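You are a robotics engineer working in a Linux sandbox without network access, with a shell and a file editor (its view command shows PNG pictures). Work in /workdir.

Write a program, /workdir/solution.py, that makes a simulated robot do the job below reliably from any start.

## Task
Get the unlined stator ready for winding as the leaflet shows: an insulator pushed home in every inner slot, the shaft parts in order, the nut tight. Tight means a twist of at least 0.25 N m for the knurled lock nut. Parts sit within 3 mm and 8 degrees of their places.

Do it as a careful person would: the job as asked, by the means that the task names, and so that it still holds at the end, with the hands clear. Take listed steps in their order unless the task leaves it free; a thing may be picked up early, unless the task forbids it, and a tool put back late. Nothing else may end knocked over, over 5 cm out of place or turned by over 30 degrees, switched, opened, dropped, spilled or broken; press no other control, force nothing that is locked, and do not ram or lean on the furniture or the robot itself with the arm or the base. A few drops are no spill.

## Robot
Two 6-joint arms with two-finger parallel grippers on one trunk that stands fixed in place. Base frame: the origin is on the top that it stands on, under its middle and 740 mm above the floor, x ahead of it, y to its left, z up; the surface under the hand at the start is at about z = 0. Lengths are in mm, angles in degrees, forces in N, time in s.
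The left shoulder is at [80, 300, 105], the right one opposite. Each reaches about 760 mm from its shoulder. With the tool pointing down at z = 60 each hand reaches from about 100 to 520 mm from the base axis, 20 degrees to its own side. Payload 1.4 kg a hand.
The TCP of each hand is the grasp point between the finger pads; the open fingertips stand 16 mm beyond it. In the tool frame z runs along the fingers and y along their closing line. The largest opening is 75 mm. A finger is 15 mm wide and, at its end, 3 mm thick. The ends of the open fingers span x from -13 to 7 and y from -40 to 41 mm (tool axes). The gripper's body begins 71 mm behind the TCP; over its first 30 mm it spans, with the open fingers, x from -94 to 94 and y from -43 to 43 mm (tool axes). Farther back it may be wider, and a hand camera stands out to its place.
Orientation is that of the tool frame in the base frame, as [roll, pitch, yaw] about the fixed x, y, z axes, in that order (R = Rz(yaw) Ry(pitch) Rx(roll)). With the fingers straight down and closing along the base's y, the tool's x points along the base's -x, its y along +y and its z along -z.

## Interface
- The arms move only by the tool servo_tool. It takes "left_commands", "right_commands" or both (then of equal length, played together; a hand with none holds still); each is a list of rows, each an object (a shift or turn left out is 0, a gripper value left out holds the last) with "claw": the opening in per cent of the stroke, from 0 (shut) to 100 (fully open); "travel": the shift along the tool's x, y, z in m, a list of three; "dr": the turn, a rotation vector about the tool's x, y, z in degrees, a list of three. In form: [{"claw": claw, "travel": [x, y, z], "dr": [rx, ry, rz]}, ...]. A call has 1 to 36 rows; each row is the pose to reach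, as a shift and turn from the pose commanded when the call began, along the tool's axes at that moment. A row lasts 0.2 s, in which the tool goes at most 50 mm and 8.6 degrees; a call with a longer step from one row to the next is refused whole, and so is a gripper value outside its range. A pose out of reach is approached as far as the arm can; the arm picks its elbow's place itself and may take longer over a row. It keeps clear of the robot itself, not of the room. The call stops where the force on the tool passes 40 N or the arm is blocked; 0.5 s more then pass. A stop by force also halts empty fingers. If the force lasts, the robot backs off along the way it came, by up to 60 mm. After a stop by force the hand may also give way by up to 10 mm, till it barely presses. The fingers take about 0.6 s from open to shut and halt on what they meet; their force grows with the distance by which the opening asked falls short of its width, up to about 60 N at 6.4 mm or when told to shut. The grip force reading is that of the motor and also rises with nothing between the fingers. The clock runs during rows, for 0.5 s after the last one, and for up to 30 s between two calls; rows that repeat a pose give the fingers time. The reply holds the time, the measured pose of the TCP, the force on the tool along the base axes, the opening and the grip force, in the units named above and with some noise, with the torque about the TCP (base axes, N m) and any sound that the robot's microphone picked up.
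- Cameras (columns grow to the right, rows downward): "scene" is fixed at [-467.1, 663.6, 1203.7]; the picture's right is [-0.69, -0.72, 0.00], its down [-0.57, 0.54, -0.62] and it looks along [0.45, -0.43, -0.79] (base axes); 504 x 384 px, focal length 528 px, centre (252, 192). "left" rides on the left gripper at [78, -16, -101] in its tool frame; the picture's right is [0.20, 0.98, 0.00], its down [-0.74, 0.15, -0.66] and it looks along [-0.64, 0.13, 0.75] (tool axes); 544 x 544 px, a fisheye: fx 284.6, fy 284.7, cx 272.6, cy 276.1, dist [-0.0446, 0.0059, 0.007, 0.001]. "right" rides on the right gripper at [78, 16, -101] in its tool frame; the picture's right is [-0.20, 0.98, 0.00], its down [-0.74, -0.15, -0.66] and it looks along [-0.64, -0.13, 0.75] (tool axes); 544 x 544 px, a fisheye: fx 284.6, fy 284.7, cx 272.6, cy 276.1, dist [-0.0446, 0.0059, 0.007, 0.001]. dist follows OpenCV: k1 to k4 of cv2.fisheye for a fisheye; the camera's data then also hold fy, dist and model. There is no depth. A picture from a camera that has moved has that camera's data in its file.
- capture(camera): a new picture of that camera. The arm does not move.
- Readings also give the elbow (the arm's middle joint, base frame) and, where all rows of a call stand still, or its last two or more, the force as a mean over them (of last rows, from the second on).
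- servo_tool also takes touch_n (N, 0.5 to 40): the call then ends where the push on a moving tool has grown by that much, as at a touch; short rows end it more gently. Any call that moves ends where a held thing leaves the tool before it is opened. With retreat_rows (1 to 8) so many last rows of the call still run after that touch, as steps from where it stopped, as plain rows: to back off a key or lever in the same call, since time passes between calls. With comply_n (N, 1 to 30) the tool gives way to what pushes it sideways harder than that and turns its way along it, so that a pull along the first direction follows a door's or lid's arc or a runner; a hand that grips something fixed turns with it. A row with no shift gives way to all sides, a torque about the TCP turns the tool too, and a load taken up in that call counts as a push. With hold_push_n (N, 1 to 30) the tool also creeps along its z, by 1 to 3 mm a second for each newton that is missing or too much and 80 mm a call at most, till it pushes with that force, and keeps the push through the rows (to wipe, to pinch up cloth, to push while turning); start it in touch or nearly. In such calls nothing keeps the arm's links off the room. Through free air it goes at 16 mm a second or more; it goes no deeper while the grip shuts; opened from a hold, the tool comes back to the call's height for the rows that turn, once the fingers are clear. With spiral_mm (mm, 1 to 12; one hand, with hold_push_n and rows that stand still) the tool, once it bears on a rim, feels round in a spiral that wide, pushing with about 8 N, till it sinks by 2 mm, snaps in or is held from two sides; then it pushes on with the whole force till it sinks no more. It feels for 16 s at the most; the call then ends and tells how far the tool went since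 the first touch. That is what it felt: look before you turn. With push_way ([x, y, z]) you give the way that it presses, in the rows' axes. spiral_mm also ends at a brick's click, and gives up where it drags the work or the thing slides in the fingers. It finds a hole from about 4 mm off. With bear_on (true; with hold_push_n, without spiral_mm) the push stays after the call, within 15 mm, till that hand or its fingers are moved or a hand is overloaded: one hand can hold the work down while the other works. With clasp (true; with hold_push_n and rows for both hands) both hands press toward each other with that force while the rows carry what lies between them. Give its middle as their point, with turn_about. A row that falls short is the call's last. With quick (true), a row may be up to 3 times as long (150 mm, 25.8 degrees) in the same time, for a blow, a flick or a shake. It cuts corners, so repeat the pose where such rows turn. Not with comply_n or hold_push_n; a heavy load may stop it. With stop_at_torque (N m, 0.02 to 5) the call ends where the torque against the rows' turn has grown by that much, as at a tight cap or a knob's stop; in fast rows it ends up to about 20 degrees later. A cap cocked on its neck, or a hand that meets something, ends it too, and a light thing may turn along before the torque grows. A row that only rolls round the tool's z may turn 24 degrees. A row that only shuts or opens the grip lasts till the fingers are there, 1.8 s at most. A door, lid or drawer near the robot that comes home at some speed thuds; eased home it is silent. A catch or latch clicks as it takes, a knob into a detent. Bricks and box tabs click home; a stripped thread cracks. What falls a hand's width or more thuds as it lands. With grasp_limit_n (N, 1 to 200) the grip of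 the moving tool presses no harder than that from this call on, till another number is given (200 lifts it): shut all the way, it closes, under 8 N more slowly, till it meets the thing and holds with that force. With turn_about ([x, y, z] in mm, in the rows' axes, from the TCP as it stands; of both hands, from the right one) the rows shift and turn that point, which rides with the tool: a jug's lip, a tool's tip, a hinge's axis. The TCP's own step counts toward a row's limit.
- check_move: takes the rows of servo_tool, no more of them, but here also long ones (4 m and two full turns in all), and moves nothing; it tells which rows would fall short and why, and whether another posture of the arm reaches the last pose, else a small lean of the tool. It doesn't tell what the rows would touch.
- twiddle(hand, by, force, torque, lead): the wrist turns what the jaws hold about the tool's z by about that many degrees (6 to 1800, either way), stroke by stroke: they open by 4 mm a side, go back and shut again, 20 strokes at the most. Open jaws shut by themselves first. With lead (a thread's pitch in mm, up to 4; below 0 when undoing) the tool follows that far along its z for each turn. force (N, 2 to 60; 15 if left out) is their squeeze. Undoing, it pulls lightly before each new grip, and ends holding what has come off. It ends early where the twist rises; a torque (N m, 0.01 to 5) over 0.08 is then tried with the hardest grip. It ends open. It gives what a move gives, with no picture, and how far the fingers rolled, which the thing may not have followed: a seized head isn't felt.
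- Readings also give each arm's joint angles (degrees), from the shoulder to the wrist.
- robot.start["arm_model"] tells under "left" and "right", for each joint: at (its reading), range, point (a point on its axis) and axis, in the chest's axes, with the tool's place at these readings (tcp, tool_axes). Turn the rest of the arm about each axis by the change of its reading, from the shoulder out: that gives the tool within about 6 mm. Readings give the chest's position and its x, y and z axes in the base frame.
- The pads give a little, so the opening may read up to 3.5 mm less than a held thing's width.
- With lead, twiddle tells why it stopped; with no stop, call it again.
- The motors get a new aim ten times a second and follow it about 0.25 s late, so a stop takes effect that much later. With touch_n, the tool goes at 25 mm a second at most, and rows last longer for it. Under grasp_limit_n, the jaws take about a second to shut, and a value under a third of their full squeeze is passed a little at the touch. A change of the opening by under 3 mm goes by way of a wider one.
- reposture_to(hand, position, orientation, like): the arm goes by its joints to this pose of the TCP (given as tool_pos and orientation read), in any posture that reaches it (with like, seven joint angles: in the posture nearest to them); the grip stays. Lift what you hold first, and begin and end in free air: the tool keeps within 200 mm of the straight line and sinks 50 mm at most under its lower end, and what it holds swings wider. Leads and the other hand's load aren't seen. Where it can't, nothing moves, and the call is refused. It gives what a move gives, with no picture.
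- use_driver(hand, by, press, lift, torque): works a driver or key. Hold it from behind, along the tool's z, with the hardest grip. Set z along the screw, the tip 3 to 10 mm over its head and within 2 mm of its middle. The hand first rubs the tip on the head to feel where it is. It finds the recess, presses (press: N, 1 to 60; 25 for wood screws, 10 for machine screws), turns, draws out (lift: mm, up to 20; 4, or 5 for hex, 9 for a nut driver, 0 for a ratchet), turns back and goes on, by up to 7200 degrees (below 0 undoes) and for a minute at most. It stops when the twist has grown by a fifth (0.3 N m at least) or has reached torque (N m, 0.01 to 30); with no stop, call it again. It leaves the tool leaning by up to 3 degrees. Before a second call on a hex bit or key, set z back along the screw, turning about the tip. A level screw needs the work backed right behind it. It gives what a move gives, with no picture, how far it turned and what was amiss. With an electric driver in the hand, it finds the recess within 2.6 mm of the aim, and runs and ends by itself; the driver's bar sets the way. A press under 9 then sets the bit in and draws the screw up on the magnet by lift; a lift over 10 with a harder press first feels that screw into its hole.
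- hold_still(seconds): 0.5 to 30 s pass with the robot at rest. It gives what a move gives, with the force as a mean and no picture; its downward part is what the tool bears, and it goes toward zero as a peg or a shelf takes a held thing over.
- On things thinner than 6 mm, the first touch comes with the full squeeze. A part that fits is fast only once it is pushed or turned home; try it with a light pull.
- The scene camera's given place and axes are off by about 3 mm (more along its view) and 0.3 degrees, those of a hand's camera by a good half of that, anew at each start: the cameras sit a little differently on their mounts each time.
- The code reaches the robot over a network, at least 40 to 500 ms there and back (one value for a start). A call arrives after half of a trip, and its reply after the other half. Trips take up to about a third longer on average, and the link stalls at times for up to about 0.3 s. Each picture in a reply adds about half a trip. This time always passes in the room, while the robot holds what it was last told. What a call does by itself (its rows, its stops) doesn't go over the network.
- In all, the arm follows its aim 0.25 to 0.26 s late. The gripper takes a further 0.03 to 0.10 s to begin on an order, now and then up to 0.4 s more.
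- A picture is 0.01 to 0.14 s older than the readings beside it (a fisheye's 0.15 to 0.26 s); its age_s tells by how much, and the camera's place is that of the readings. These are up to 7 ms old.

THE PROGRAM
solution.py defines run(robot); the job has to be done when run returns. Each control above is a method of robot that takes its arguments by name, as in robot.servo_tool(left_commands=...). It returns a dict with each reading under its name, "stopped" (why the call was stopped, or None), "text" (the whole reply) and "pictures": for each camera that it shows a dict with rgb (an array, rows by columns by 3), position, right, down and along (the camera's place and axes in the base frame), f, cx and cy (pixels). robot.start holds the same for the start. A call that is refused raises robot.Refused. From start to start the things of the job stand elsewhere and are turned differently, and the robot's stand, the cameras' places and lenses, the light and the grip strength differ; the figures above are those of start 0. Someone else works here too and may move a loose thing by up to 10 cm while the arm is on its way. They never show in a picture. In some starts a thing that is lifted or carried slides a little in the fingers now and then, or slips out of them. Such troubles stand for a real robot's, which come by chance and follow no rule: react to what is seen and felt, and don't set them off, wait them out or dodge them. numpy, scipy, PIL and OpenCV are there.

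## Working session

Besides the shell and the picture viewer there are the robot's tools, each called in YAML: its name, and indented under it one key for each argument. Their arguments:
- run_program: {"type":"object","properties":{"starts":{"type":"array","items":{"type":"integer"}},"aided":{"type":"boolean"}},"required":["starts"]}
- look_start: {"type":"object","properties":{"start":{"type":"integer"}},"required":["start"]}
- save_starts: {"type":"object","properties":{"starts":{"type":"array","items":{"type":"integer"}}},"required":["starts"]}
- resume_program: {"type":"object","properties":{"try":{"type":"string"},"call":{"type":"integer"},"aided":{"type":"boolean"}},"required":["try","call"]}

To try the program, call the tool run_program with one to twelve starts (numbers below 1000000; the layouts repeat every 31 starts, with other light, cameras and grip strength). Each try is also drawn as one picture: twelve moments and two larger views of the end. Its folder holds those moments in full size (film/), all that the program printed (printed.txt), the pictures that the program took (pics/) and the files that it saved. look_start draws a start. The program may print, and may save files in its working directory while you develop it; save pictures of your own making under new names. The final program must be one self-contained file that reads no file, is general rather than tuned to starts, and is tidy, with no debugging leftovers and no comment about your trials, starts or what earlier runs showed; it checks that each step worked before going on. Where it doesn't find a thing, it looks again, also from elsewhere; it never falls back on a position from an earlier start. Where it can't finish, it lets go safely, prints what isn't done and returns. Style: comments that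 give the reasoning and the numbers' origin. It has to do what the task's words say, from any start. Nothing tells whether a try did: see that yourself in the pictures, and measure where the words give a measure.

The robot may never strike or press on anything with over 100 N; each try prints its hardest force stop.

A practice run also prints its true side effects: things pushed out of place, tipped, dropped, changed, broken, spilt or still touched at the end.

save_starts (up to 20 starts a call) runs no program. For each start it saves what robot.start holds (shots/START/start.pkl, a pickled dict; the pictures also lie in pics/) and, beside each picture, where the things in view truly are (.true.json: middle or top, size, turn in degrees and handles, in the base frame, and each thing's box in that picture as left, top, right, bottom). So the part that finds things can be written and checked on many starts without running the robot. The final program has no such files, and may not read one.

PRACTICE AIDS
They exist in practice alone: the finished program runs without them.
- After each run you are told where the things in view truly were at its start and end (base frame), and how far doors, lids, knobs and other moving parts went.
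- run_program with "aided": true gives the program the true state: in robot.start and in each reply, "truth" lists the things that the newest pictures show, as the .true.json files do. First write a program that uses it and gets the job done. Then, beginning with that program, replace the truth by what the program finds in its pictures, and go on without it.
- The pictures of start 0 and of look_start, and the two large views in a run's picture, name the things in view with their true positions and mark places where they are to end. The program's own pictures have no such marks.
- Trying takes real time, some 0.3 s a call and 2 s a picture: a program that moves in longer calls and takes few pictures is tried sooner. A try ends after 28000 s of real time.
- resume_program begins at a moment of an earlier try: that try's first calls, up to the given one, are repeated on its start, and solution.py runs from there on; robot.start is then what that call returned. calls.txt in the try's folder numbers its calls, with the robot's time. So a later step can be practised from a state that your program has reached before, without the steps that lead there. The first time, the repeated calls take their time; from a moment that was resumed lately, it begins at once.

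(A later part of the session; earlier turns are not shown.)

```bash
cd /workdir && cat src/e_arm.py src/f_calibrate.py
```

```text
# -------------------------------------------------------------------- arms

PINCH = np.array([-3.0, 0.0, 11.0])    # the middle of the pads near their tips, in the tool frame
# Friction holds a moving joint this far behind its command (measured from the readings).
FRICTION_LAG = np.array([0.25, 0.6, 0.5, 0.45, 0.5, 0.4])
# What may be wrong with an arm's readings, with the usual value and the spread of each, as fitted
# to hand-camera pictures: joint offsets, play in the gears, sag per N m of weight, the camera's
# seat (mm, degrees), and the shift and tilt of the whole arm.
OFFSET, PLAY, SAG, SEAT, FOOT = slice(0, 6), slice(6, 12), slice(12, 18), slice(18, 24), slice(24, 29)
USUAL_ERROR = np.r_[[0, 0.25, 0.15, 0, 0, 0], [0.1, 0.04, 0.01, 0.01, 0.06, 0.01],
                    [0, 0.04, 0, 0.34, 0.76, 0], [0, 0, 0, 0, 0, 0], [0, 0, 0.5, -0.1, -0.55]]
ERROR_SPREAD = np.r_[[0.5, 0.4, 0.3, 3.0, 2.2, 2.5], [0.04] * 6, [0.01, 0.03, 0.04, 0.15, 0.15, 0.01],
                     [1.8, 1.6, 1.8, 0.15, 0.15, 0.15], [0.9, 1.1, 1.1, 0.2, 0.25]]
# In this posture the errors turn the tool but hardly shift it, as if the arms were zeroed there.
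HOME = np.array([0.5, 25.1, 74.5, 81.0, 89.3, 0.5])
PARK = np.array([-60.0, -10, 92, 82, 90, 0])               # high up, and swung out to the arm's own side
STIFFNESS = np.radians([80.0, 80, 80, 10, 10, 10])           # N m for each degree off the command
# Joints that hardly turn in a short approach are wound up by this much first, so that
# their friction always acts the same way.
WIND_UP = np.array([1.0, 0.8, 0, 0, 1.5, 2.0])
LINK_WEIGHTS = np.array([14.0, 10.0, 4.5, 4.0, 8.0])        # N, rough: the sag factors absorb the scale


class Mishap(Exception):
    """Something didn't go as planned; the text says what."""


def weight_torques(side, q):
    """The torque of the arm's own weight on each joint, in N m."""
    tool, points, axes = chain(side, q)
    middles = np.r_[(points[1:4] + points[2:5]) / 2, points[4] + np.outer([20, 80], tool.R[:, 2])]
    levers = np.array([LINK_WEIGHTS[max(j - 1, 0):] @ (middles[max(j - 1, 0):] - points[j]) for j in range(6)])
    return (axes[:, 1] * levers[:, 0] - axes[:, 0] * levers[:, 1]) / 1000


class Stance:
    """An arm's joint readings, with the way that each joint last went."""

    def __init__(self, side, q, way):
        self.side, self.q, self.way, self.torques = side, q, way.copy(), weight_torques(side, q)

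    def angles(self, model):
        errors = model.errors
        return self.q + errors[OFFSET] - errors[PLAY] * self.way + errors[SAG] * self.torques

    def camera(self, model):
        return model.foot * forward(self.side, self.angles(model)) * model.seat


class ArmModel:
    """One guess at an arm's reading errors, with the frames that follow from it."""

    def __init__(self, side, errors):
        self.errors, self.seat = errors, camera_mount(side).nudged(errors[SEAT])
        foot = np.r_[errors[FOOT], 0] - [0, 0, 0, 0, errors[OFFSET][1], 0]
        true_home = forward(side, Stance(side, HOME, np.zeros(6)).angles(self))
        self.foot = Pose(forward(side, HOME).p).nudged(foot) * Pose(-true_home.p)


class Arm:
    """Moves one arm in true coordinates, making up for its reading errors and its friction."""

    def __init__(self, robot, name):
        self.robot, self.name, self.side = robot, name, 1 if name == "left" else -1
        self.model = ArmModel(self.side, USUAL_ERROR)
        self.way = np.zeros(6)
        self.read(robot.start)
        self.command = self.q.copy()       # as joint readings; the robot never reports it
        self.trim = np.zeros(6)            # what the last careful approach had to add to the command
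        self.adrift = False                # whether a stop has left the command uncertain
        self.burden = 0.0                  # the weight of what the hand carries, in N
        self.claw = 75.0                   # the opening asked for
        self.doubt = 0.0                   # what the planner adds to the cost of using this arm

    def read(self, reply):
        value = lambda key: np.array(reply[f"{self.name}_{key}"], float)
        R = Rotation.from_euler("xyz", value("orientation"), degrees=True).as_matrix()
        q = inverse(self.side, Pose(value("tool_pos"), R))
        self.q = np.delete(value("joint angles"), 2) if q is None else q
        self.force, self.torque = value("ft_force"), value("wrist_torque")
        self.opening, self.reply = float(value("grip_width")), reply

    @property
    def angles(self):
        return Stance(self.side, self.q, self.way).angles(self.model)

    @property
    def tool(self):
        return self.place(self.angles)

    def place(self, angles):
        return self.model.foot * forward(self.side, angles)

    def solve(self, pose):
        return inverse(self.side, self.model.foot.inv() * pose)

    def reading_for(self, angles):
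        """What the motors read at these true angles, the play aside."""
        return angles - self.model.errors[OFFSET] - self.model.errors[SAG] * weight_torques(self.side, angles)

    def springs(self, angles, point):
        """How far each joint's command must lead it for each N and each N m exerted at this point of the tool."""
        tool, joints, axes = chain(self.side, angles)
        return np.c_[np.cross(axes, (tool.out(point) - joints) / 1000), axes] / STIFFNESS[:, None]

    def room(self, angles):
        return -180.0 if angles is None else joint_room(angles - self.model.errors[OFFSET])

    def look(self):
        picture = self.robot.capture(camera=self.name)["pictures"][self.name]
        u, _, v = np.linalg.svd(np.array([picture[k] for k in ("right", "down", "along")]).T)
        q = inverse(self.side, Pose(picture["position"], u @ v) * camera_mount(self.side).inv())
        self.q = self.q if q is None else q
        return View(picture, self, Stance(self.side, self.q, self.way))

    def send(self, commands, **options):
        """Play these joint commands as rows."""
        for first in range(0, len(commands), 36):
            origin, rows = forward(self.side, self.command).inv(), []
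            for command in commands[first:first + 36]:
                step = origin * forward(self.side, command)
                rows.append({"travel": (step.p / 1000).tolist(), "dr": to_rotvec(step.R).tolist(),
                             "claw": float(np.clip(self.claw / 0.75, 0, 100))})
            try:
                self.read(self.robot.servo_tool(**{f"{self.name}_commands": rows}, **options))
            except self.robot.Refused as refusal:
                raise Mishap(f"the {self.name} arm refused a move: {refusal}") from refusal
            self.command = command
            trouble = self.reply["stopped"] or next((key for key in self.reply if "out of reach" in key), None)
            if trouble:
                # The robot now takes about the pose that it has reached as its command.
                self.command, self.adrift = self.q.copy(), True
                raise Mishap(f"the {self.name} arm stopped: {trouble}")

    def follow(self, path, rest=0, **options):
        """Go through these true joint angles, a row each, and rest for some rows at the last."""
        if any(self.room(angles) < -2 for angles in path):
            raise Mishap(f"the {self.name} arm can't reach that far")
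        commands, turned = [], self.angles
        for angles in path:
            moved = abs(angles - turned) > 0.15
            self.way = np.where(moved, np.sign(angles - turned), self.way)
            turned = np.where(moved, angles, turned)
            command = self.reading_for(angles) + (FRICTION_LAG + self.model.errors[PLAY]) * self.way + self.trim \
                + self.springs(angles, PINCH)[:, 2] * self.burden
            commands.append(np.clip(command, JOINT_LOW + 0.3, JOINT_HIGH - 0.3))
        self.send(self.within_row_limits(commands) + commands[-1:] * rest, **options)

    def within_row_limits(self, commands):
        rows = [self.command]
        for command in commands:
            last = rows[-1]
            shift, turn = forward(self.side, last).apart(forward(self.side, command))
            count = max(1, math.ceil(shift / 44), math.ceil(turn / 8))
            rows += [last + (command - last) * (i + 1) / count for i in range(count)]
        return rows[1:]

    def line(self, start, goal, step):
        """Joint angles along a straight line of the tool, in steps of that many mm."""
        shift, turn = start.apart(goal)
        count = max(1, math.ceil(shift / step), math.ceil(turn / 7))
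        return [self.solve(start.toward(goal, (i + 1) / count)) for i in range(count)]

    def between(self, a, b, shift, turn):
        """Joint angles from a, which is left out, to b, in steps that shift and turn the tool about so far."""
        poses = [forward(self.side, a + (b - a) * t) for t in np.linspace(0, 1, 5)]
        count = max(1, math.ceil(4 * max(max(np.divide(p.apart(q), (shift, turn))) for p, q in zip(poses, poses[1:]))))
        return [a + (b - a) * (i + 1) / count for i in range(count)]

    def travel(self, corners, rest=0):
        """Go by the joints through these corners."""
        legs = zip([self.angles] + corners, corners)
        self.follow([angles for a, b in legs for angles in self.between(a, b, 40, 7.5)], rest)

    def shift(self, by, step=6.0):
        self.follow(self.line(self.tool, self.tool.moved(by), step))

    def settle(self, goal, back, within):
        """Bring the tool to this pose from a little way back. Friction scatters each approach by a
        millimetre or so; after a larger miss it is made again, with part of the miss made up for."""
        start, aim, trim = goal.moved(back), self.solve(goal), self.trim
        if min(self.room(aim), self.room(self.solve(start))) < 0:
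            raise Mishap(f"the {self.name} arm can't reach that far")
        wound = self.solve(start)
        wound += WIND_UP * np.where(wound < aim - 0.1, -1, 1) * (abs(wound - aim) < 1.0)
        for _ in range(5):
            self.follow(self.line(self.tool, start, 15)[:-1] + [wound] * 2 + self.line(start, goal, 4), 2)
            miss, off = aim - self.angles, self.tool.p - goal.p
            log('settle', norm(off), miss, self.trim)  #DBG
            if self.adrift:
                self.command, self.adrift = self.command - miss, False
            else:
                self.trim = np.clip(self.trim + miss * (0.6 if norm(off) > within else 0.2), -1, 1)
            if norm(off) < within:
                return
            within += 0.15
        if norm(off) > 4:
            self.trim = trim
            raise Mishap(f"something is in the {self.name} hand's way")

    def press(self, tools, loads, point, rest=1, **options):
        """Go through these tool poses, with the springs of the joints stretched so far that the tool
        bears on what it meets with these loads: a force (N) at this point of it, then a torque (N m)."""
        path = [self.solve(tool) for tool in tools]
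        if any(angles is None for angles in path):
            raise Mishap(f"the {self.name} arm can't reach that far")
        self.follow([angles + self.springs(angles, point)[:, :len(load)] @ load for angles, load in zip(path, loads)],
                    rest, **options)

    def grip(self, opening, **options):
        """Work the jaws, with the command set where the arm is, as it creeps toward any other."""
        self.claw = opening
        self.send([self.q + self.trim + self.springs(self.q, PINCH)[:, 2] * self.burden], **options)


# ------------------------------------------------------------- calibration

def stator_frame(x):
    return Pose([x[0], x[1], 0.0], rot_z(x[2]))


def pose_miss(a, b):
    return np.r_[a.p - b.p, to_rotvec(a.R @ b.R.T)]


class Sighting:
    """A view's camera pose in the stator's frame, and how far that is to be trusted."""

    def __init__(self, view, stator):
        self.arm, self.stance, self.pose = view.arm, view.stance, stator.inv() * view.pose
        points = stator.out(EYELETS[view.eyelets[0]])
        slope = np.array([(view.pixels(points, view.pose.nudged(0.01 * e)) - view.pixels(points)).ravel()
                          for e in np.eye(6)]).T / 0.01
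        # An eyelet is found to about 0.12 px, and a joint is where its model says to 0.08 degrees.
        _, joints, axes = chain(self.stance.side, self.stance.q)
        wobble = 0.08 * np.c_[np.radians(np.cross(axes, view.pose.p - joints)), axes]
        spread = 0.12 ** 2 * np.linalg.inv(slope.T @ slope) + wobble.T @ wobble \
            + np.diag([0.2, 0.2, 0.2, 0.03, 0.03, 0.03]) ** 2
        self.weight = np.linalg.inv(np.linalg.cholesky(spread))


def calibrate(arms, stator, sightings):
    """Fit the arms' reading errors and the stator's place to all that the cameras saw."""
    def unpack(x):
        errors = USUAL_ERROR + ERROR_SPREAD * x[3:].reshape(len(arms), -1)
        return stator_frame(x), {arm: ArmModel(arm.side, e) for arm, e in zip(arms, errors)}

    def misses(x):
        frame, models = unpack(x)
        return np.concatenate([x[3:]] + [s.weight @ pose_miss(s.stance.camera(models[s.arm]), frame * s.pose)
                                         for s in sightings])

    x = np.concatenate([stator.p[:2], [heading(stator.R[:, 0])]]
                       + [(arm.model.errors - USUAL_ERROR) / ERROR_SPREAD for arm in arms])
    fit = least_squares(misses, x, loss="soft_l1", f_scale=2.0, ftol=1e-4)
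    stator, models = unpack(fit.x)
    for arm in arms:
        arm.model = models[arm]
    return stator
```

```bash
cd /workdir && cat src/c_vision.py src/d_parts.py
```

```text
# ------------------------------------------------------------------ vision

class View:
    """A hand-camera picture, with the best estimate of where the camera stood."""

    def __init__(self, picture, arm, stance):
        self.rgb, self.arm, self.stance, self.opening = picture["rgb"], arm, stance, arm.opening
        self.focal = np.array([picture["f"], picture["fy"]])
        self.centre = np.array([picture["cx"], picture["cy"]])
        self.lens = picture["dist"]
        self.pose = stance.camera(arm.model)
        self.eyelets = None            # (indices, pixels) once the stator is found in it

    def bend(self, t):
        k, s = self.lens, t * t
        return 1 + s * (k[0] + s * (k[1] + s * (k[2] + s * k[3])))

    def pixels(self, points, pose=None):
        X = (pose or self.pose).into(points)
        r = np.hypot(X[..., 0], X[..., 1]) + 1e-9
        t = np.minimum(np.arctan2(r, X[..., 2]), 1.5)
        return X[..., :2] * (t * self.bend(t) / r)[..., None] * self.focal + self.centre

    def rays(self, pixels):
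        x = (np.asarray(pixels, float) - self.centre) / self.focal
        t = d = np.linalg.norm(x, axis=-1) + 1e-9
        for _ in range(6):
            t = d / self.bend(t)
        return np.concatenate([x * (np.sin(t) / d)[..., None], np.cos(t)[..., None]], -1) @ self.pose.R.T

    def ground(self, pixels, z):
        """Where these pixels' rays meet the level z."""
        d = self.rays(pixels)
        return self.pose.p + d * ((z - self.pose.p[2]) / np.minimum(d[..., 2], -1e-3))[..., None]

    def shows(self, points, margin=2.5):
        """Which points lie in the picture and are not hidden by the hand."""
        points, seat = np.asarray(points, float), self.arm.model.seat
        uv = self.pixels(points)
        in_tool = seat.out(self.pose.into(points.reshape(-1, 3)))
        hidden = fingers(round(self.opening)).hide(seat.p, in_tool, margin).reshape(points.shape[:-1])
        # The lens lights a circle of 300 px; the wrist fills the picture below row 400.
        return (np.linalg.norm(uv - self.centre, axis=-1) < 294) & (abs(uv - [272, 201]) < [269, 199]).all(-1) & ~hidden

    def sample(self, image, points):
        uv = self.pixels(points).astype(np.float32)
        flat = uv.reshape(-1, uv.shape[-2], 2) if uv.ndim > 1 else uv.reshape(1, 1, 2)
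        return cv2.remap(image, flat, None, cv2.INTER_LINEAR).reshape(uv.shape[:-1] + image.shape[2:])

    def patch(self, image, middle, half, step):
        """The level square round middle, as if seen from straight above (x across, y down)."""
        return self.sample(image, middle + grid(half, step))

    def whiteness(self):
        """Log of the weakest colour: high only on white things, and free of the exposure."""
        return np.log(self.rgb.min(2).astype(np.float32) + 20)


def grid(half, step):
    a = np.arange(-round(half / step), round(half / step) + 1) * step
    x, y = np.meshgrid(a, a)
    return np.stack([x, y, 0 * x], -1)


def summit(score):
    """The best score and its offset in cells from the middle; no offset if it is on the border."""
    i, j = np.unravel_index(score.argmax(), score.shape)
    if not (0 < i < score.shape[0] - 1 and 0 < j < score.shape[1] - 1):
        return float(score[i, j]), None
    return float(score[i, j]), np.array([j + vertex(*score[i, j - 1:j + 2]) - (score.shape[1] - 1) / 2,
                                         i + vertex(*score[i - 1:i + 2, j]) - (score.shape[0] - 1) / 2, 0])


def vertex(a, b, c):
    """Place of the top of the parabola through three evenly spaced values."""
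    return 0.5 * (c - a) / (2 * b - a - c + 1e-9)


def correlate(image, template, mask):
    """Normalised correlation under a mask, damped where the picture is nearly flat."""
    mask = (mask / mask.sum()).astype(np.float32)
    template = template - (template * mask).sum()
    kernel = (template * mask / math.sqrt((template ** 2 * mask).sum())).astype(np.float32)
    image = image - np.float32(image.mean())
    mean = cv2.matchTemplate(image, mask, cv2.TM_CCORR)
    spread = cv2.matchTemplate(image * image, mask, cv2.TM_CCORR) - mean ** 2
    return cv2.matchTemplate(image, kernel, cv2.TM_CCORR) / np.sqrt(np.maximum(spread, 0) + 0.05 ** 2)


def eyelet_score(image, step):
    r = np.linalg.norm(grid(8.0, step), axis=-1)
    return correlate(image, np.exp(-0.5 * ((r - EYELET_RADIUS) / 0.9) ** 2), (r > 2.7) & (r <= 8.0))


def fit_camera(view, stator, indices, pixels):
    """Move the view's pose so that the eyelets fall on their pixels; gives each one's miss."""
    start, points = view.pose, stator.out(EYELETS[indices])
    fit = least_squares(lambda x: (view.pixels(points, start.nudged(x)) - pixels).ravel(),
                        np.zeros(6), loss="cauchy", f_scale=0.3)
    view.pose = start.nudged(fit.x)
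    return np.linalg.norm(fit.fun.reshape(-1, 2), axis=1)


def lock_on_stator(view, stator, reaches=(5.0, 1.5)):
    """Fix the camera's pose from the eyelets, given a pose good to a few millimetres."""
    white, start, step = view.whiteness(), view.pose, 0.4
    for reach in reaches:
        indices, pixels = [], []
        for k, point in enumerate(stator.out(EYELETS)):
            score, offset = summit(eyelet_score(view.patch(white, point, 8.0 + reach, step), step))
            if score > 0.55 and offset is not None:
                indices.append(k)
                pixels.append(view.pixels(point + offset * step))
        if len(indices) < 6:
            view.pose = start
            return False
        indices, pixels = np.array(indices), np.array(pixels)
        good = fit_camera(view, stator, indices, pixels) < 0.5
    if good.sum() < max(6, 0.65 * len(good)):
        view.pose = start
        return False
    view.eyelets = indices[good], pixels[good]
    fit_camera(view, stator, *view.eyelets)
    return True


def search_stator(view, near=None):
    """Find the circle of 14 eyelets with no good prior. Gives the stator's pose as this view has it.

    If near is given, that pose is kept and the view's pose is fitted to it instead.
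    """
    step, half = 1.25, 250.0 if near is None else 150.0
    middle = view.ground([272, 130], EYELET_Z) if near is None else near.p + EYELET_Z * UP
    score = eyelet_score(view.patch(view.whiteness(), middle, half, step), step)
    rows, cols = np.nonzero((score > 0.55) & (score >= cv2.dilate(score, np.ones((9, 9)))))
    if len(rows) < 8:
        return None
    spots = middle[0] + 1j * middle[1] + (cols + 1j * rows - (len(score) - 1) / 2 * (1 + 1j)) * step
    centres = (middle + grid(half - 60, 4.0)).reshape(-1, 3) @ [1, 1j, 0]
    d = (spots[None] - centres[:, None]).astype(np.complex64)
    votes = (np.exp(-((abs(d) - EYELET_CIRCLE) / 9) ** 2 + 1j * SLOTS * np.angle(d))).sum(1)
    best = abs(votes).argmax()
    if abs(votes[best]) < 4.5:
        return None
    yaw = math.degrees(np.angle(votes[best])) / SLOTS
    if near is not None:
        yaw = heading(near.R[:, 0]) + wrap(yaw - heading(near.R[:, 0]), SLOT_STEP)
    stator = Pose([centres[best].real, centres[best].imag, 0], rot_z(yaw))
    # An arm that is not yet calibrated sees the circle as an ellipse, so match it affinely.
    model, guess = np.c_[EYELETS[:, :2], np.ones(SLOTS)], stator.out(EYELETS) @ [1, 1j, 0]
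    for reach in (10, 7, 4):
        gaps = abs(guess[:, None] - spots[None])
        indices = np.nonzero(gaps.min(1) < reach)[0]
        if len(indices) < 8:
            return None
        found = spots[gaps.argmin(1)[indices]]
        guess = model @ np.linalg.lstsq(model[indices], found, rcond=None)[0]
    pixels = view.pixels(np.c_[found.real, found.imag, np.full(len(found), EYELET_Z)])
    start = view.pose
    if near is not None:
        view.pose, stator = near * stator.inv() * view.pose, near
    fit_camera(view, stator, indices, pixels)
    if lock_on_stator(view, stator, (3.0, 1.5)) and len(view.eyelets[0]) >= 8 \
            and view.pose.apart(start)[1] < 12:
        return stator
    view.pose, view.eyelets = start, None
    return None


# ------------------------------------------------------- parts in pictures

def trace(view, pose, corners, count):
    """Points spread evenly round a convex body's outline, their outward normals in the picture,
    and a test for pixels that the body covers."""
    uv = view.pixels(pose.out(corners))
    loop = cv2.convexHull(uv.astype(np.float32), returnPoints=False)[:, 0]
    after = np.roll(loop, -1)
    sides = uv[after] - uv[loop]
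    lengths = np.linalg.norm(sides, axis=1) + 1e-9
    along = (np.arange(count) + 0.5) / count * lengths.sum()
    k = np.searchsorted(np.cumsum(lengths), along)
    share = 1 - (np.cumsum(lengths)[k] - along) / lengths[k]
    normals = sides[:, ::-1] * [1, -1] / lengths[:, None]

    def covers(pixels):
        return ((pixels[:, None] - uv[loop]) * normals).sum(2).max(1) < 0.3

    return corners[loop[k]] + share[:, None] * (corners[after[k]] - corners[loop[k]]), normals[k], covers


def outline(view, shape, pose):
    """The edges that a part shows in a view: points in its frame, and their normals in the picture."""
    traces, edges = [trace(view, pose, solid, 48) for solid in shape.solids], []
    for own in traces:
        shown = np.ones(48, bool)
        for other in traces:
            if other is not own:
                shown &= ~other[2](view.pixels(pose.out(own[0])))
        edges.append((own[0][shown], own[1][shown]))
    sight = pose.into(view.pose.p) - shape.middle
    if abs(sight[2]) > 0.35 * norm(sight):
        end = (shape.height if sight[2] > 0 else 0) * UP
        bore, normals, _ = trace(view, pose, shape.bore + end, 20 if shape.tint is WHITE else 32)
        edges.append((bore, -normals))
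        if shape.tint is not WHITE:
            edges.append(trace(view, pose, circle(shape.radius) + end, 32)[:2])
    return [np.concatenate(column) for column in zip(*edges)]


def open_outline(view, shape, pose, least=0.5):
    """The outline without what the hand or the picture's edge hides; None if too little is left."""
    points, normals = outline(view, shape, pose)
    shown = view.shows(pose.out(points))
    return (points[shown], normals[shown]) if shown.mean() > least else None


def slopes(image, blur):
    image = cv2.GaussianBlur(image, (0, 0), blur)
    return cv2.Sobel(image, -1, 1, 0) / 8, cv2.Sobel(image, -1, 0, 1) / 8


class Edges:
    """The edges in the piece of a picture round a point. A clear one counts for nearly 1.

    An insulator is whiter than all round it, so its edges have a known sign. The rings are shiny
    or dark, and any change of colour counts for them: their edge directions are kept as doubled angles.
    """

    def __init__(self, view, shape, point, blur, reach=20.0):
        scale = 1.25 * view.focal[0] / norm(point - view.pose.p)
        half = min(260, int(scale * (norm(np.ptp(shape.corners, axis=0)) / 2 + reach)) + 6)
        middle = np.clip(np.round(view.pixels(point)), 0, 543)
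        piece = np.log(cv2.getRectSubPix(view.rgb, (2 * half + 1,) * 2, tuple(middle)) + np.float32(12))
        self.corner, self.signed = middle - half, shape.tint is WHITE
        knee = 0.1 / math.hypot(blur, 1.0)
        if self.signed:
            x, y = slopes(piece @ np.float32(shape.tint), blur)
            self.field = -np.dstack([x, y]) / np.sqrt(x * x + y * y + knee ** 2)[..., None]
        else:
            x, y = slopes(piece @ np.float32([[0.4, 1.2, -0.7], [0.4, -1.2, -0.7], [0.2, 0, 1.4]]), blur)
            power = (x * x + y * y).sum(2) + 1e-9
            self.field = (np.dstack([(x * x - y * y).sum(2), 2 * (x * y).sum(2)])
                          / np.sqrt(power * (power + knee ** 2))[..., None])

    def score(self, pixels, normals):
        """The mean match of each row of outline pixels."""
        field = cv2.remap(self.field, (pixels - self.corner).astype(np.float32), None, cv2.INTER_LINEAR)
        x, y = normals.T
        if not self.signed:
            x, y = x * x - y * y, 2 * x * y
        match = field[..., 0] * x + field[..., 1] * y
        return np.where(match > 0, match * np.sqrt(abs(match)), 0.3 * match).mean(1)


def refine(view, shape, pose, ways, pivot, steps=(1.5, 0.8, 0.8, 0.4, 0.4, 0.2, 0.1), cost=0.0, least=0.5):
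    """Slide and turn a pose along these ways (rows of shift and turn about the pivot) to fit best.

    Each unit gone along a way takes cost times its square off the match.
    """
    def moved(x):
        return Pose(pivot).nudged(x @ ways) * Pose(-pivot) * pose

    edges, gone = Edges(view, shape, pose.out(shape.middle), 0.8), np.zeros(len(ways))
    tries = np.array(list(itertools.product((0, -1, 1), repeat=len(ways))))
    for number, step in enumerate(steps):
        if number % 3 == 0:
            shown = open_outline(view, shape, moved(gone), least)
            if shown is None:
                return 0.0, pose
            origin, base = gone, view.pixels(moved(gone).out(shown[0]))
            drifts = np.array([view.pixels(moved(gone + e).out(shown[0])) - base for e in np.eye(len(ways))])
        options = gone + step * tries
        scores = edges.score(base + np.tensordot(options - origin, drifts, 1), shown[1])
        best = (scores - cost * (options ** 2).sum(1)).argmax()
        gone = options[best]
    return float(scores[best]), moved(gone)


def settle_on_floor(view, shape, pose):
    """Refine the place and the turn of a part that rests on something level."""
    ways = np.array([[1, 0, 0, 0, 0, 0], [0, 1, 0, 0, 0, 0], [0, 0, 0, 0, 0, 4.0]])
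    is_round = shape is not INSULATOR and pose.R[2, 2] > 0.9
    return refine(view, shape, pose, ways[:2] if is_round else ways, pose.out(shape.middle))


def best_match(view, shape, poses, reach):
    """Try these poses, each shifted level by up to reach. Gives the best one's match and pose."""
    edges, found = Edges(view, shape, poses[0].out(shape.middle), 1.2, reach + 8), []
    shifts = grid(reach, min(1.5, max(1.0, reach / 7))).reshape(-1, 3)
    for pose in poses:
        shown = open_outline(view, shape, pose)
        if shown is not None:
            middle = pose.out(shape.middle)
            slides = view.pixels(middle + shifts) - view.pixels(middle)
            scores = edges.score(view.pixels(pose.out(shown[0]))[None] + slides[:, None], shown[1])
            found.append((scores.max(), pose.moved(shifts[scores.argmax()])))
    found.sort(key=lambda f: -f[0])
    return max([settle_on_floor(view, shape, pose) for score, pose in found[:4] if score > 0.8 * found[0][0]],
               key=lambda f: f[0], default=(0.0, poses[0]))


def rest_poses(view, shape, pixel, floor, rests):
    """The ways in which a part whose middle shows at this pixel may rest on that floor."""
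    poses = []
    for R in rests:
        height = shape.resting(R, shape.middle, floor).out(shape.middle)[2]
        span = 360 if shape is INSULATOR else 180 if R[2, 2] < 0.9 else 1
        poses += [shape.resting(rot_z(yaw) @ R, view.ground(pixel, height), floor) for yaw in range(0, span, 15)]
    return poses


def rise_over(views, shape, seat, rises):
    """How well these views bear out a part at one of these heights over its seat, and which that is."""
    middle, scores, play = seat.out(shape.middle), [], grid(0.6, 0.6).reshape(-1, 3)
    for view in views:
        shown = open_outline(view, shape, seat)
        if shown is not None:
            places = seat.out(shown[0]) + (np.multiply.outer(rises, UP)[:, None] + play).reshape(-1, 1, 3)
            scores.append(Edges(view, shape, middle, 0.8, 28).score(view.pixels(places), shown[1]).reshape(len(rises), -1))
    if not scores:
        return 0.0, 0.0
    # The shaft may hide a part from one side, so the worst of several views is left out.
    scores = np.sort(scores, 0)[len(scores) > 2:].mean(0).max(1)
    return float(scores.max()), float(rises[scores.argmax()])


def notch_turn(view, pose):
    """How far the plate's notches are turned from where this pose has them, and how clearly they show."""
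    angles = np.arange(0, 360, SLOT_STEP / 8)
    points = pose.out(polar(np.array([[24.5], [25.5], [26.5]]), angles) + PLATE.height * UP)
    shade = -np.log(view.sample(view.rgb, points) + np.float32(12)) @ np.float32(PLATE.tint)
    teeth = (shade.mean(0) * np.exp(1j * np.radians(SLOTS * angles))).reshape(SLOTS, 8).mean(1)
    teeth = teeth[view.shows(points).all(0).reshape(SLOTS, 8).all(1)]
    if len(teeth) < 3:
        return 0.0, 0.0
    votes = (teeth / (abs(teeth) + 0.02)).mean()
    return math.degrees(np.angle(votes)) / SLOTS, abs(votes)
```

```bash
cd /workdir && cat src/g_scene.py
```

```text
# ------------------------------------------------------------------- scene

RACK_LENGTH, RACK_WIDTH, RACK_TOP, PEG_TOP = 248.0, 42.0, 12.0, 31.0
PEGS = block(np.arange(-3, 4) * 34.0, (0,), (RACK_TOP,))
LIKELY, SURE = 0.47, 0.65              # matches of an outline: chance gives up to 0.45, a true part mostly 0.7
MAP_STEP = 4.0
MAP = np.stack(np.meshgrid(np.arange(-20, 640, MAP_STEP), np.arange(-640, 880, MAP_STEP), [0.0], indexing="ij"), -1)[:, :, 0]
STATOR_BODY = Solids([np.r_[polar(r, np.arange(0, 360, 22.5)) + low * UP, polar(r, np.arange(0, 360, 22.5)) + high * UP]
                      for r, low, high in ((CORE_RADIUS + 2, CORE_BOTTOM, EYELET_Z), (SHAFT_RADIUS, CORE_TOP, SHAFT_TOP))])


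def cell(points):
    """The indices of the map's cells under these points."""
    index = np.clip(np.round((points - MAP[0, 0])[..., :2] / MAP_STEP), 0, np.array(MAP.shape[:2]) - 1).astype(int)
    return index[..., 0], index[..., 1]


def patches(mask, least):
    """The connected pieces of a mask on the map, without all that is under least cells wide."""
    mask = cv2.morphologyEx(mask.astype(np.uint8), cv2.MORPH_CLOSE, np.ones((3, 3)))
    count, labels = cv2.connectedComponents(cv2.morphologyEx(mask, cv2.MORPH_OPEN, np.ones((least | 1,) * 2)))
    return [labels == k for k in range(1, count)]


def column(radius, low, high, step=5.0):
    """Points on the wall and the top of an upright cylinder."""
    def rim(r):
        return polar(r, np.linspace(0, 360, int(6.3 * r / step) + 2)[1:])

    return np.concatenate([rim(radius) + z * UP for z in np.linspace(low, high, int((high - low) / step) + 2)]
                          + [rim(r) + high * UP for r in np.arange(radius - step, 0, -step)])


@functools.cache
def skin(shape):
    """Points on a part's surface, in its own frame."""
    if shape is INSULATOR:
        return np.concatenate([teardrop(7.4 if z >= BODY_LENGTH else 6.0)[::2] + z * UP for z in (0, 7, 14, 22, 27, 32)])
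    return column(shape.radius, 0, shape.height)


# The camera mast between the arms, and the arms' round feet.
ROBOT_POINTS = np.concatenate([column(52, 0, 70, 9), column(36, 70, 110, 9), column(24, 110, 330, 9)]
                              + [column(42, 0, 60, 9) + shoulder(side) * [1, 1, 0] for side in (1, -1)])


STATOR_POINTS = np.concatenate([column(CORE_RADIUS, CORE_BOTTOM, CORE_TOP, 6), EYELETS + 2 * UP,
                                column(SHAFT_RADIUS, CORE_TOP, SHAFT_TOP, 4), column(72, 0, 16, 8)])
RACK_POINTS = block(np.linspace(-RACK_LENGTH, RACK_LENGTH, 50) / 2, np.linspace(-RACK_WIDTH, RACK_WIDTH, 9) / 2, (RACK_TOP,))
PEG_POINTS = (PEGS[:, None] + block((-3, 0, 3), (-6, 0, 6), (10, PEG_TOP - RACK_TOP))).reshape(-1, 3)


class Thing:
    """A loose part, as it was last seen."""

    def __init__(self, shape, pose, floor):
        self.shape, self.pose, self.floor = shape, pose, floor
        self.failures = 0
        self.doubted = False               # whether a close look has missed it where others saw it
        self.chain = []                    # where it is planned to be put down on its way

    @property
    def middle(self):
        return self.pose.out(self.shape.middle)

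    @property
    def upright(self):
        return self.pose.R[2, 2] > 0.9


class Scene:
    """What is known of the bench and the things on it."""

    def __init__(self, stator):
        self.stator, self.things = stator, []
        self.lined = set()                 # the slots that have their insulator
        self.proud = set()                 # those of them in which it isn't home yet
        self.stack = []                    # the parts that are on the shaft
        self.clear = self.behind = np.zeros(MAP.shape[:2], bool)       # bare bench; behind a board's front
        self.racks, self.boards = [], np.zeros((0, 3))
        self.mirages = []                  # places that looked like a part, and held none

    def slot(self, k):
        """The pose of an insulator whose foot is just at the mouth of slot k."""
        return self.stator * Pose([0, 0, 0], rot_z((k + 0.5) * SLOT_STEP)) * Pose([SLOT_CIRCLE, 0, CORE_TOP])

    def seat(self, shape):
        """The pose of a shaft part in its place."""
        return self.stator.moved((CORE_TOP + sum(s.height for s in SHAFT_PARTS[:SHAFT_PARTS.index(shape)])) * UP)

    def fixtures(self):
        """Points on all that stays where it is."""
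        return np.concatenate([ROBOT_POINTS, self.boards, self.stator.out(STATOR_POINTS)]
                              + [rack.out(RACK_POINTS) for rack in self.racks]
                              + [self.seat(shape).out(skin(shape)) for shape in self.stack])

    def obstacles(self, without=None):
        """Points on all that a hand has to keep clear of, but for this thing and its peg."""
        pegs = np.concatenate([rack.out(PEG_POINTS) for rack in self.racks] + [np.zeros((0, 3))])
        if without is not None:
            pegs = pegs[np.linalg.norm((pegs - without.middle)[:, :2], axis=1) > 15]
        cuff = skin(INSULATOR)[skin(INSULATOR)[:, 2] > 30] - BODY_LENGTH * UP
        return np.concatenate([self.fixtures(), pegs] + [self.slot(k).out(cuff) for k in self.lined]
                              + [t.pose.out(skin(t.shape)) for t in self.things if t is not without])

    def free_spots(self, without):
        """Bare places on the bench, well apart, where a part can be put down in between."""
        bare = self.clear.copy()
        for thing in [without] + self.things:
            near = np.linalg.norm(MAP[..., :2] - thing.middle[:2], axis=-1) < thing.shape.radius + 16
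            bare[near] = thing is without and thing.floor == 0
        bare[cell(self.obstacles(without))] = False
        room = MAP_STEP * cv2.distanceTransform(np.pad(bare, 1).astype(np.uint8), cv2.DIST_L2, 5)[1:-1, 1:-1]
        left, right = (np.linalg.norm((MAP - shoulder(side))[..., :2], axis=-1) for side in (1, -1))
        # An arm has most freedom about 290 mm from its shoulder, and a short carry is better.
        # The mast and the arms' feet leave a hand little room.
        worth = np.minimum(room, 90) - 0.04 * np.linalg.norm(MAP - self.stator.p, axis=-1) \
            - np.maximum(0, 165 - np.minimum(np.linalg.norm(MAP, axis=-1), np.minimum(left, right)))
        spots = []
        for reach, count in ((np.maximum(left, right), 3), (left, 4), (right, 4)):
            score = np.where((room > without.shape.radius + 18) & (abs(reach - 290) < 160), worth - 0.25 * abs(reach - 290), -np.inf)
            for _ in range(count):
                for spot in spots:
                    score[np.linalg.norm(MAP - spot, axis=-1) < 60] = -np.inf
                if np.isfinite(score.max()):
                    spots.append(MAP[np.unravel_index(score.argmax(), score.shape)])
        return spots

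    def in_sight(self, view, points):
        """Which points a view shows, steeply enough to be of use, with neither hand nor stator in between."""
        points = np.asarray(points, float)
        ray = view.pose.p - points
        hidden = STATOR_BODY.hide(self.stator.into(view.pose.p), self.stator.into(points.reshape(-1, 3)), 1.0)
        return view.shows(points, 4.0) & (np.linalg.norm(ray, axis=-1) < 1.9 * ray[..., 2]) & ~hidden.reshape(ray.shape[:-1])

    def overhead(self, view, level):
        """The view's log colours on the map's cells at that level, and which cells it shows."""
        cells = MAP + level * UP
        coarse = self.in_sight(view, cells[1::3, 1::3]).astype(np.float32)
        shown = cv2.resize(coarse, cells.shape[1::-1], interpolation=cv2.INTER_LINEAR) > 0.8
        return np.log(view.sample(cv2.GaussianBlur(view.rgb, (0, 0), 1.2), cells) + np.float32(12)), shown

    def map_bench(self, views):
        """Tell bare bench, racks and standing boards apart by the median colour of all views."""
        x, y = MAP[..., 0], MAP[..., 1] - self.stator.p[1]
        mostly_bench = (abs(x - 250) < 160) & (abs(y) < 420) & (np.hypot(x - self.stator.p[0], y) > 110)
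        layers = []
        for view in views:
            colour, shown = self.overhead(view, 8.0)
            if (shown & mostly_bench).sum() > 500:
                layers.append(np.where(shown[..., None], colour - np.median(colour[shown & mostly_bench], 0), np.inf))
        layers = np.sort(layers, 0)
        count = np.isfinite(layers[..., :1]).sum(0)
        seen = count[..., 0] > 0
        red, green, blue = np.moveaxis(np.where(count > 0, np.take_along_axis(layers, count[None] // 2 % len(layers), 0)[0], 0), -1, 0)
        greenness, warmth = cv2.blur(green - (red + blue) / 2, (2, 2)), red - blue
        self.clear = seen & (abs(greenness) < 0.045) & (abs(warmth) < 0.2) & (abs(green) < 0.45)

        # Insulators may hide a piece of a rack, so its full length is slid along what shows of it.
        self.racks, wood = [], np.clip(warmth, 0, 0.2) * (abs(greenness + 0.1) < 0.085)
        along = block(np.arange(-RACK_LENGTH / 2, RACK_LENGTH / 2 + 1, 2), (-14, 0, 14), (0,))
        for patch in sorted(patches((wood > 0.15) & (green > -0.4), 6), key=lambda patch: -patch.sum()):
            middle, sides, turn = cv2.minAreaRect(MAP[patch][:, :2].astype(np.float32))
            if max(sides) > 80 and min(sides) < 70 and abs(middle[1] - self.stator.p[1]) < 560:
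                piece = Pose([*middle, 0], rot_z(turn + 90 * (sides[1] > sides[0])))
                rack = max((piece * Pose([shift, 0, 0]) for shift in range(-90, 91, 2)),
                           key=lambda rack: wood[cell(rack.out(along))].sum())
                if wood[cell(rack.out(along))].mean() > 0.13 and all(norm(rack.p - r.p) > 100 for r in self.racks):
                    self.racks.append(rack)

        # The leaflet leans back by 25 degrees from its front edge and is 200 mm tall; take it as steeper.
        standing = sum(patches(seen & (greenness < -0.04) & (x > 350), 14), np.zeros(x.shape, np.uint8))
        self.behind = np.cumsum(standing, 0) > 0
        wider = cv2.dilate(standing, np.ones((1, 7)))
        fronts = [MAP[wider[:, j].argmax(), j] for j in np.nonzero(wider.any(0))[0][::2]]
        self.boards = (np.reshape(fronts, (-1, 1, 3)) + np.outer(np.arange(0, 216, 8.0), [0.33, 0, 1])).reshape(-1, 3)

    # ---- finding the loose parts

    def missing(self, shape):
        placed = len(self.lined) if shape is INSULATOR else int(shape in self.stack)
        return (SLOTS if shape is INSULATOR else 1) - placed - sum(t.shape is shape for t in self.things)

    def floors_near(self, shape, point):
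        """The levels on which a part seen near this point may rest."""
        floors = {0.0}
        if any((abs(rack.into(point)[:2]) < [RACK_LENGTH / 2 + 10, RACK_WIDTH / 2 + 10]).all() for rack in self.racks):
            floors.add(RACK_TOP)
        if shape is INSULATOR:
            floors |= {t.floor + t.shape.height for t in self.things
                       if t.shape.radius > 20 and norm((t.middle - point)[:2]) < t.shape.radius + 12}
        return floors

    def taken(self, shape, point):
        """Whether a part can't be here, as something known is."""
        for thing in self.things:
            reach = 14.0 if thing.shape is INSULATOR else thing.shape.radius + 4
            rides = shape is INSULATOR and thing.shape.radius > 20 and point[2] > thing.shape.height + 5
            if norm((thing.middle - point)[:2]) < reach and not rides:
                return True
        return norm((point - self.stator.p)[:2]) < 72 or any(kind is shape and norm((place - point)[:2]) < 12 for kind, place in self.mirages)

    def spots(self, shape, layers):
        """Points where, in most of the views, something stands out as this part would; strongest first."""
        size, found = (7.0 if shape is INSULATOR else 0.6 * shape.radius) / MAP_STEP, []
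        for level, pictures in layers.items():
            total, count = 0.0, 0.0
            for colour, shown in pictures:
                weight = shown.astype(np.float32)
                tint = colour @ np.float32(shape.tint) * weight
                near, wide = (cv2.GaussianBlur(tint, (0, 0), s) / (cv2.GaussianBlur(weight, (0, 0), s) + 1e-3)
                              for s in (0.8 * size, 2.5 * size))
                total, count = total + np.clip((near - wide) / shape.contrast, -0.3, 0.8) * weight, count + weight
            lift = total / (count + 0.3)
            peaks = (lift > 0.12) & (lift >= cv2.dilate(lift, np.ones((int(size) * 2 + 3,) * 2)))
            found += zip(lift[peaks], MAP[peaks] + level * UP)
        spots = []
        for _, point in sorted(found, key=lambda f: -f[0]):
            reach = [norm((point - shoulder(side))[:2]) for side in (1, -1)]
            if not self.behind[cell(point)] and 50 < min(reach) < 600 and norm(point[:2]) > 55 and abs(point[1] - self.stator.p[1]) < 620 \
                    and all(norm((point - other)[:2]) > 12 for other in spots):
                spots.append(point)
        return spots

    def best_views(self, views, point, count):
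        """The views that show the surroundings of this point largest and most steeply."""
        around = point + block((-12, 12), (-12, 12), (0,))
        views = [view for view in views if self.in_sight(view, around).all()]
        return sorted(views, key=lambda view: norm(view.pose.p - point) ** 2 / (view.pose.p - point)[2])[:count]

    def weigh(self, shape, pose, floor, views):
        """How well the best of these views bear out a part in this pose, and the part as they have it."""
        fits = sorted((best_match(view, shape, [pose], 2.5) for view in views), key=lambda f: -f[0])[:4]
        return np.mean([f[0] for f in fits]), Thing(shape, Pose(np.mean([f[1].p for f in fits], 0), fits[0][1].R), floor)

    def identify(self, shape, point, views):
        """The part that best explains what the views show near this point, and how well."""
        views, found = self.best_views(views, point, 6), [(0.0, None)]
        for floor, view in itertools.product(self.floors_near(shape, point), views[:2]):
            match, pose = best_match(view, shape, rest_poses(view, shape, view.pixels(point), floor, shape.rests), 14)
            if match > 0.35:
                found.append(self.weigh(shape, pose, floor, views))
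        return max(found, key=lambda f: f[0])

    def on_pegs(self, views):
        """In a row on a rack the insulators run together in a picture, so each peg is tried by itself."""
        found = []
        for rack in self.racks:
            for peg in rack.out(PEGS):
                near = self.best_views(views, peg + 16 * UP, 6)
                poses = [INSULATOR.resting(rack.R @ rot_z(turn), peg, RACK_TOP) for turn in (90, -90)]
                if near and not self.taken(INSULATOR, peg):
                    found += [self.weigh(INSULATOR, best_match(view, INSULATOR, [pose], 6)[1], RACK_TOP, near)
                              for view in near[:2] for pose in poses]
        return found

    def search(self, views):
        """Look in these views for the parts that are not accounted for."""
        layers = {level: [self.overhead(view, level) for view in views] for level in (10.0, 26.0)}
        for shape in SHAFT_PARTS + [INSULATOR]:
            wanted = self.missing(shape)
            if wanted <= 0:
                continue
            found = self.on_pegs(views) if shape is INSULATOR else []
            self.admit(found, SURE)
            for point in self.spots(shape, layers)[:3 * wanted + 10]:
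                if self.missing(shape) > 0 and not self.taken(shape, point):
                    found.append(self.identify(shape, point, views))
                    self.admit(found[-1:], SURE)
            self.admit(found, LIKELY)
            self.debug = getattr(self, 'debug', {}); self.debug[shape.name] = found  #DBG

    def confirm(self, thing, view):
        """Refine a thing's pose from a close view. Gives whether it is still there."""
        shape = thing.shape
        turns = [0] if shape is not INSULATOR and thing.upright else [0, -15, 15, -30, 30, 180, 165, 195]
        match, pose = best_match(view, shape, [shape.resting(rot_z(turn) @ thing.pose.R, thing.middle, thing.floor)
                                               for turn in turns], 6)
        log('match', match)  #DBG
        if match < LIKELY:
            return False
        if shape is PLATE and thing.upright:
            pose = pose * Pose([0, 0, 0], rot_z(notch_turn(view, pose)[0]))
        thing.pose = pose
        return True

    def take_stock(self, views):
        """Learn from views that are locked on the stator what is in its slots and on its shaft."""
        if not self.stack:
            cuffs = [rise_over(views, CUFF, self.slot(k).moved(-BODY_LENGTH * UP), np.arange(-1, 16, 0.5)) for k in range(SLOTS)]
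            log('cuffs', np.array(cuffs).T * [[10], [1]])  #DBG
            self.lined = {k for k, (match, _) in enumerate(cuffs) if match > 0.4}
            self.proud = {k for k in self.lined if cuffs[k][1] > 1.5}
        for shape in SHAFT_PARTS[len(self.stack):-1][:len(self.lined) == SLOTS]:
            match, rise = rise_over(views, shape, self.seat(shape), np.arange(-3, 3.1, 0.5))
            log('on the shaft?', shape.name, match, rise)  #DBG
            if self.missing(shape) and match > LIKELY and abs(rise) < 2:
                self.stack.append(shape)

    def update(self, views):
        """Forget the things that these views show to be gone, and look for all that is missing."""
        for thing in list(self.things):
            near = self.best_views(views, thing.middle, 4)
            if len(near) >= 2 and self.weigh(thing.shape, thing.pose, thing.floor, near)[0] < 0.3:
                self.things.remove(thing)
        if views:
            self.search(views)

    def admit(self, found, least):
        for match, thing in sorted(found, key=lambda f: -f[0]):
            if match > least and self.missing(thing.shape) > 0 and not self.taken(thing.shape, thing.middle):
                thing.match = match  #DBG
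                self.things.append(thing)
```

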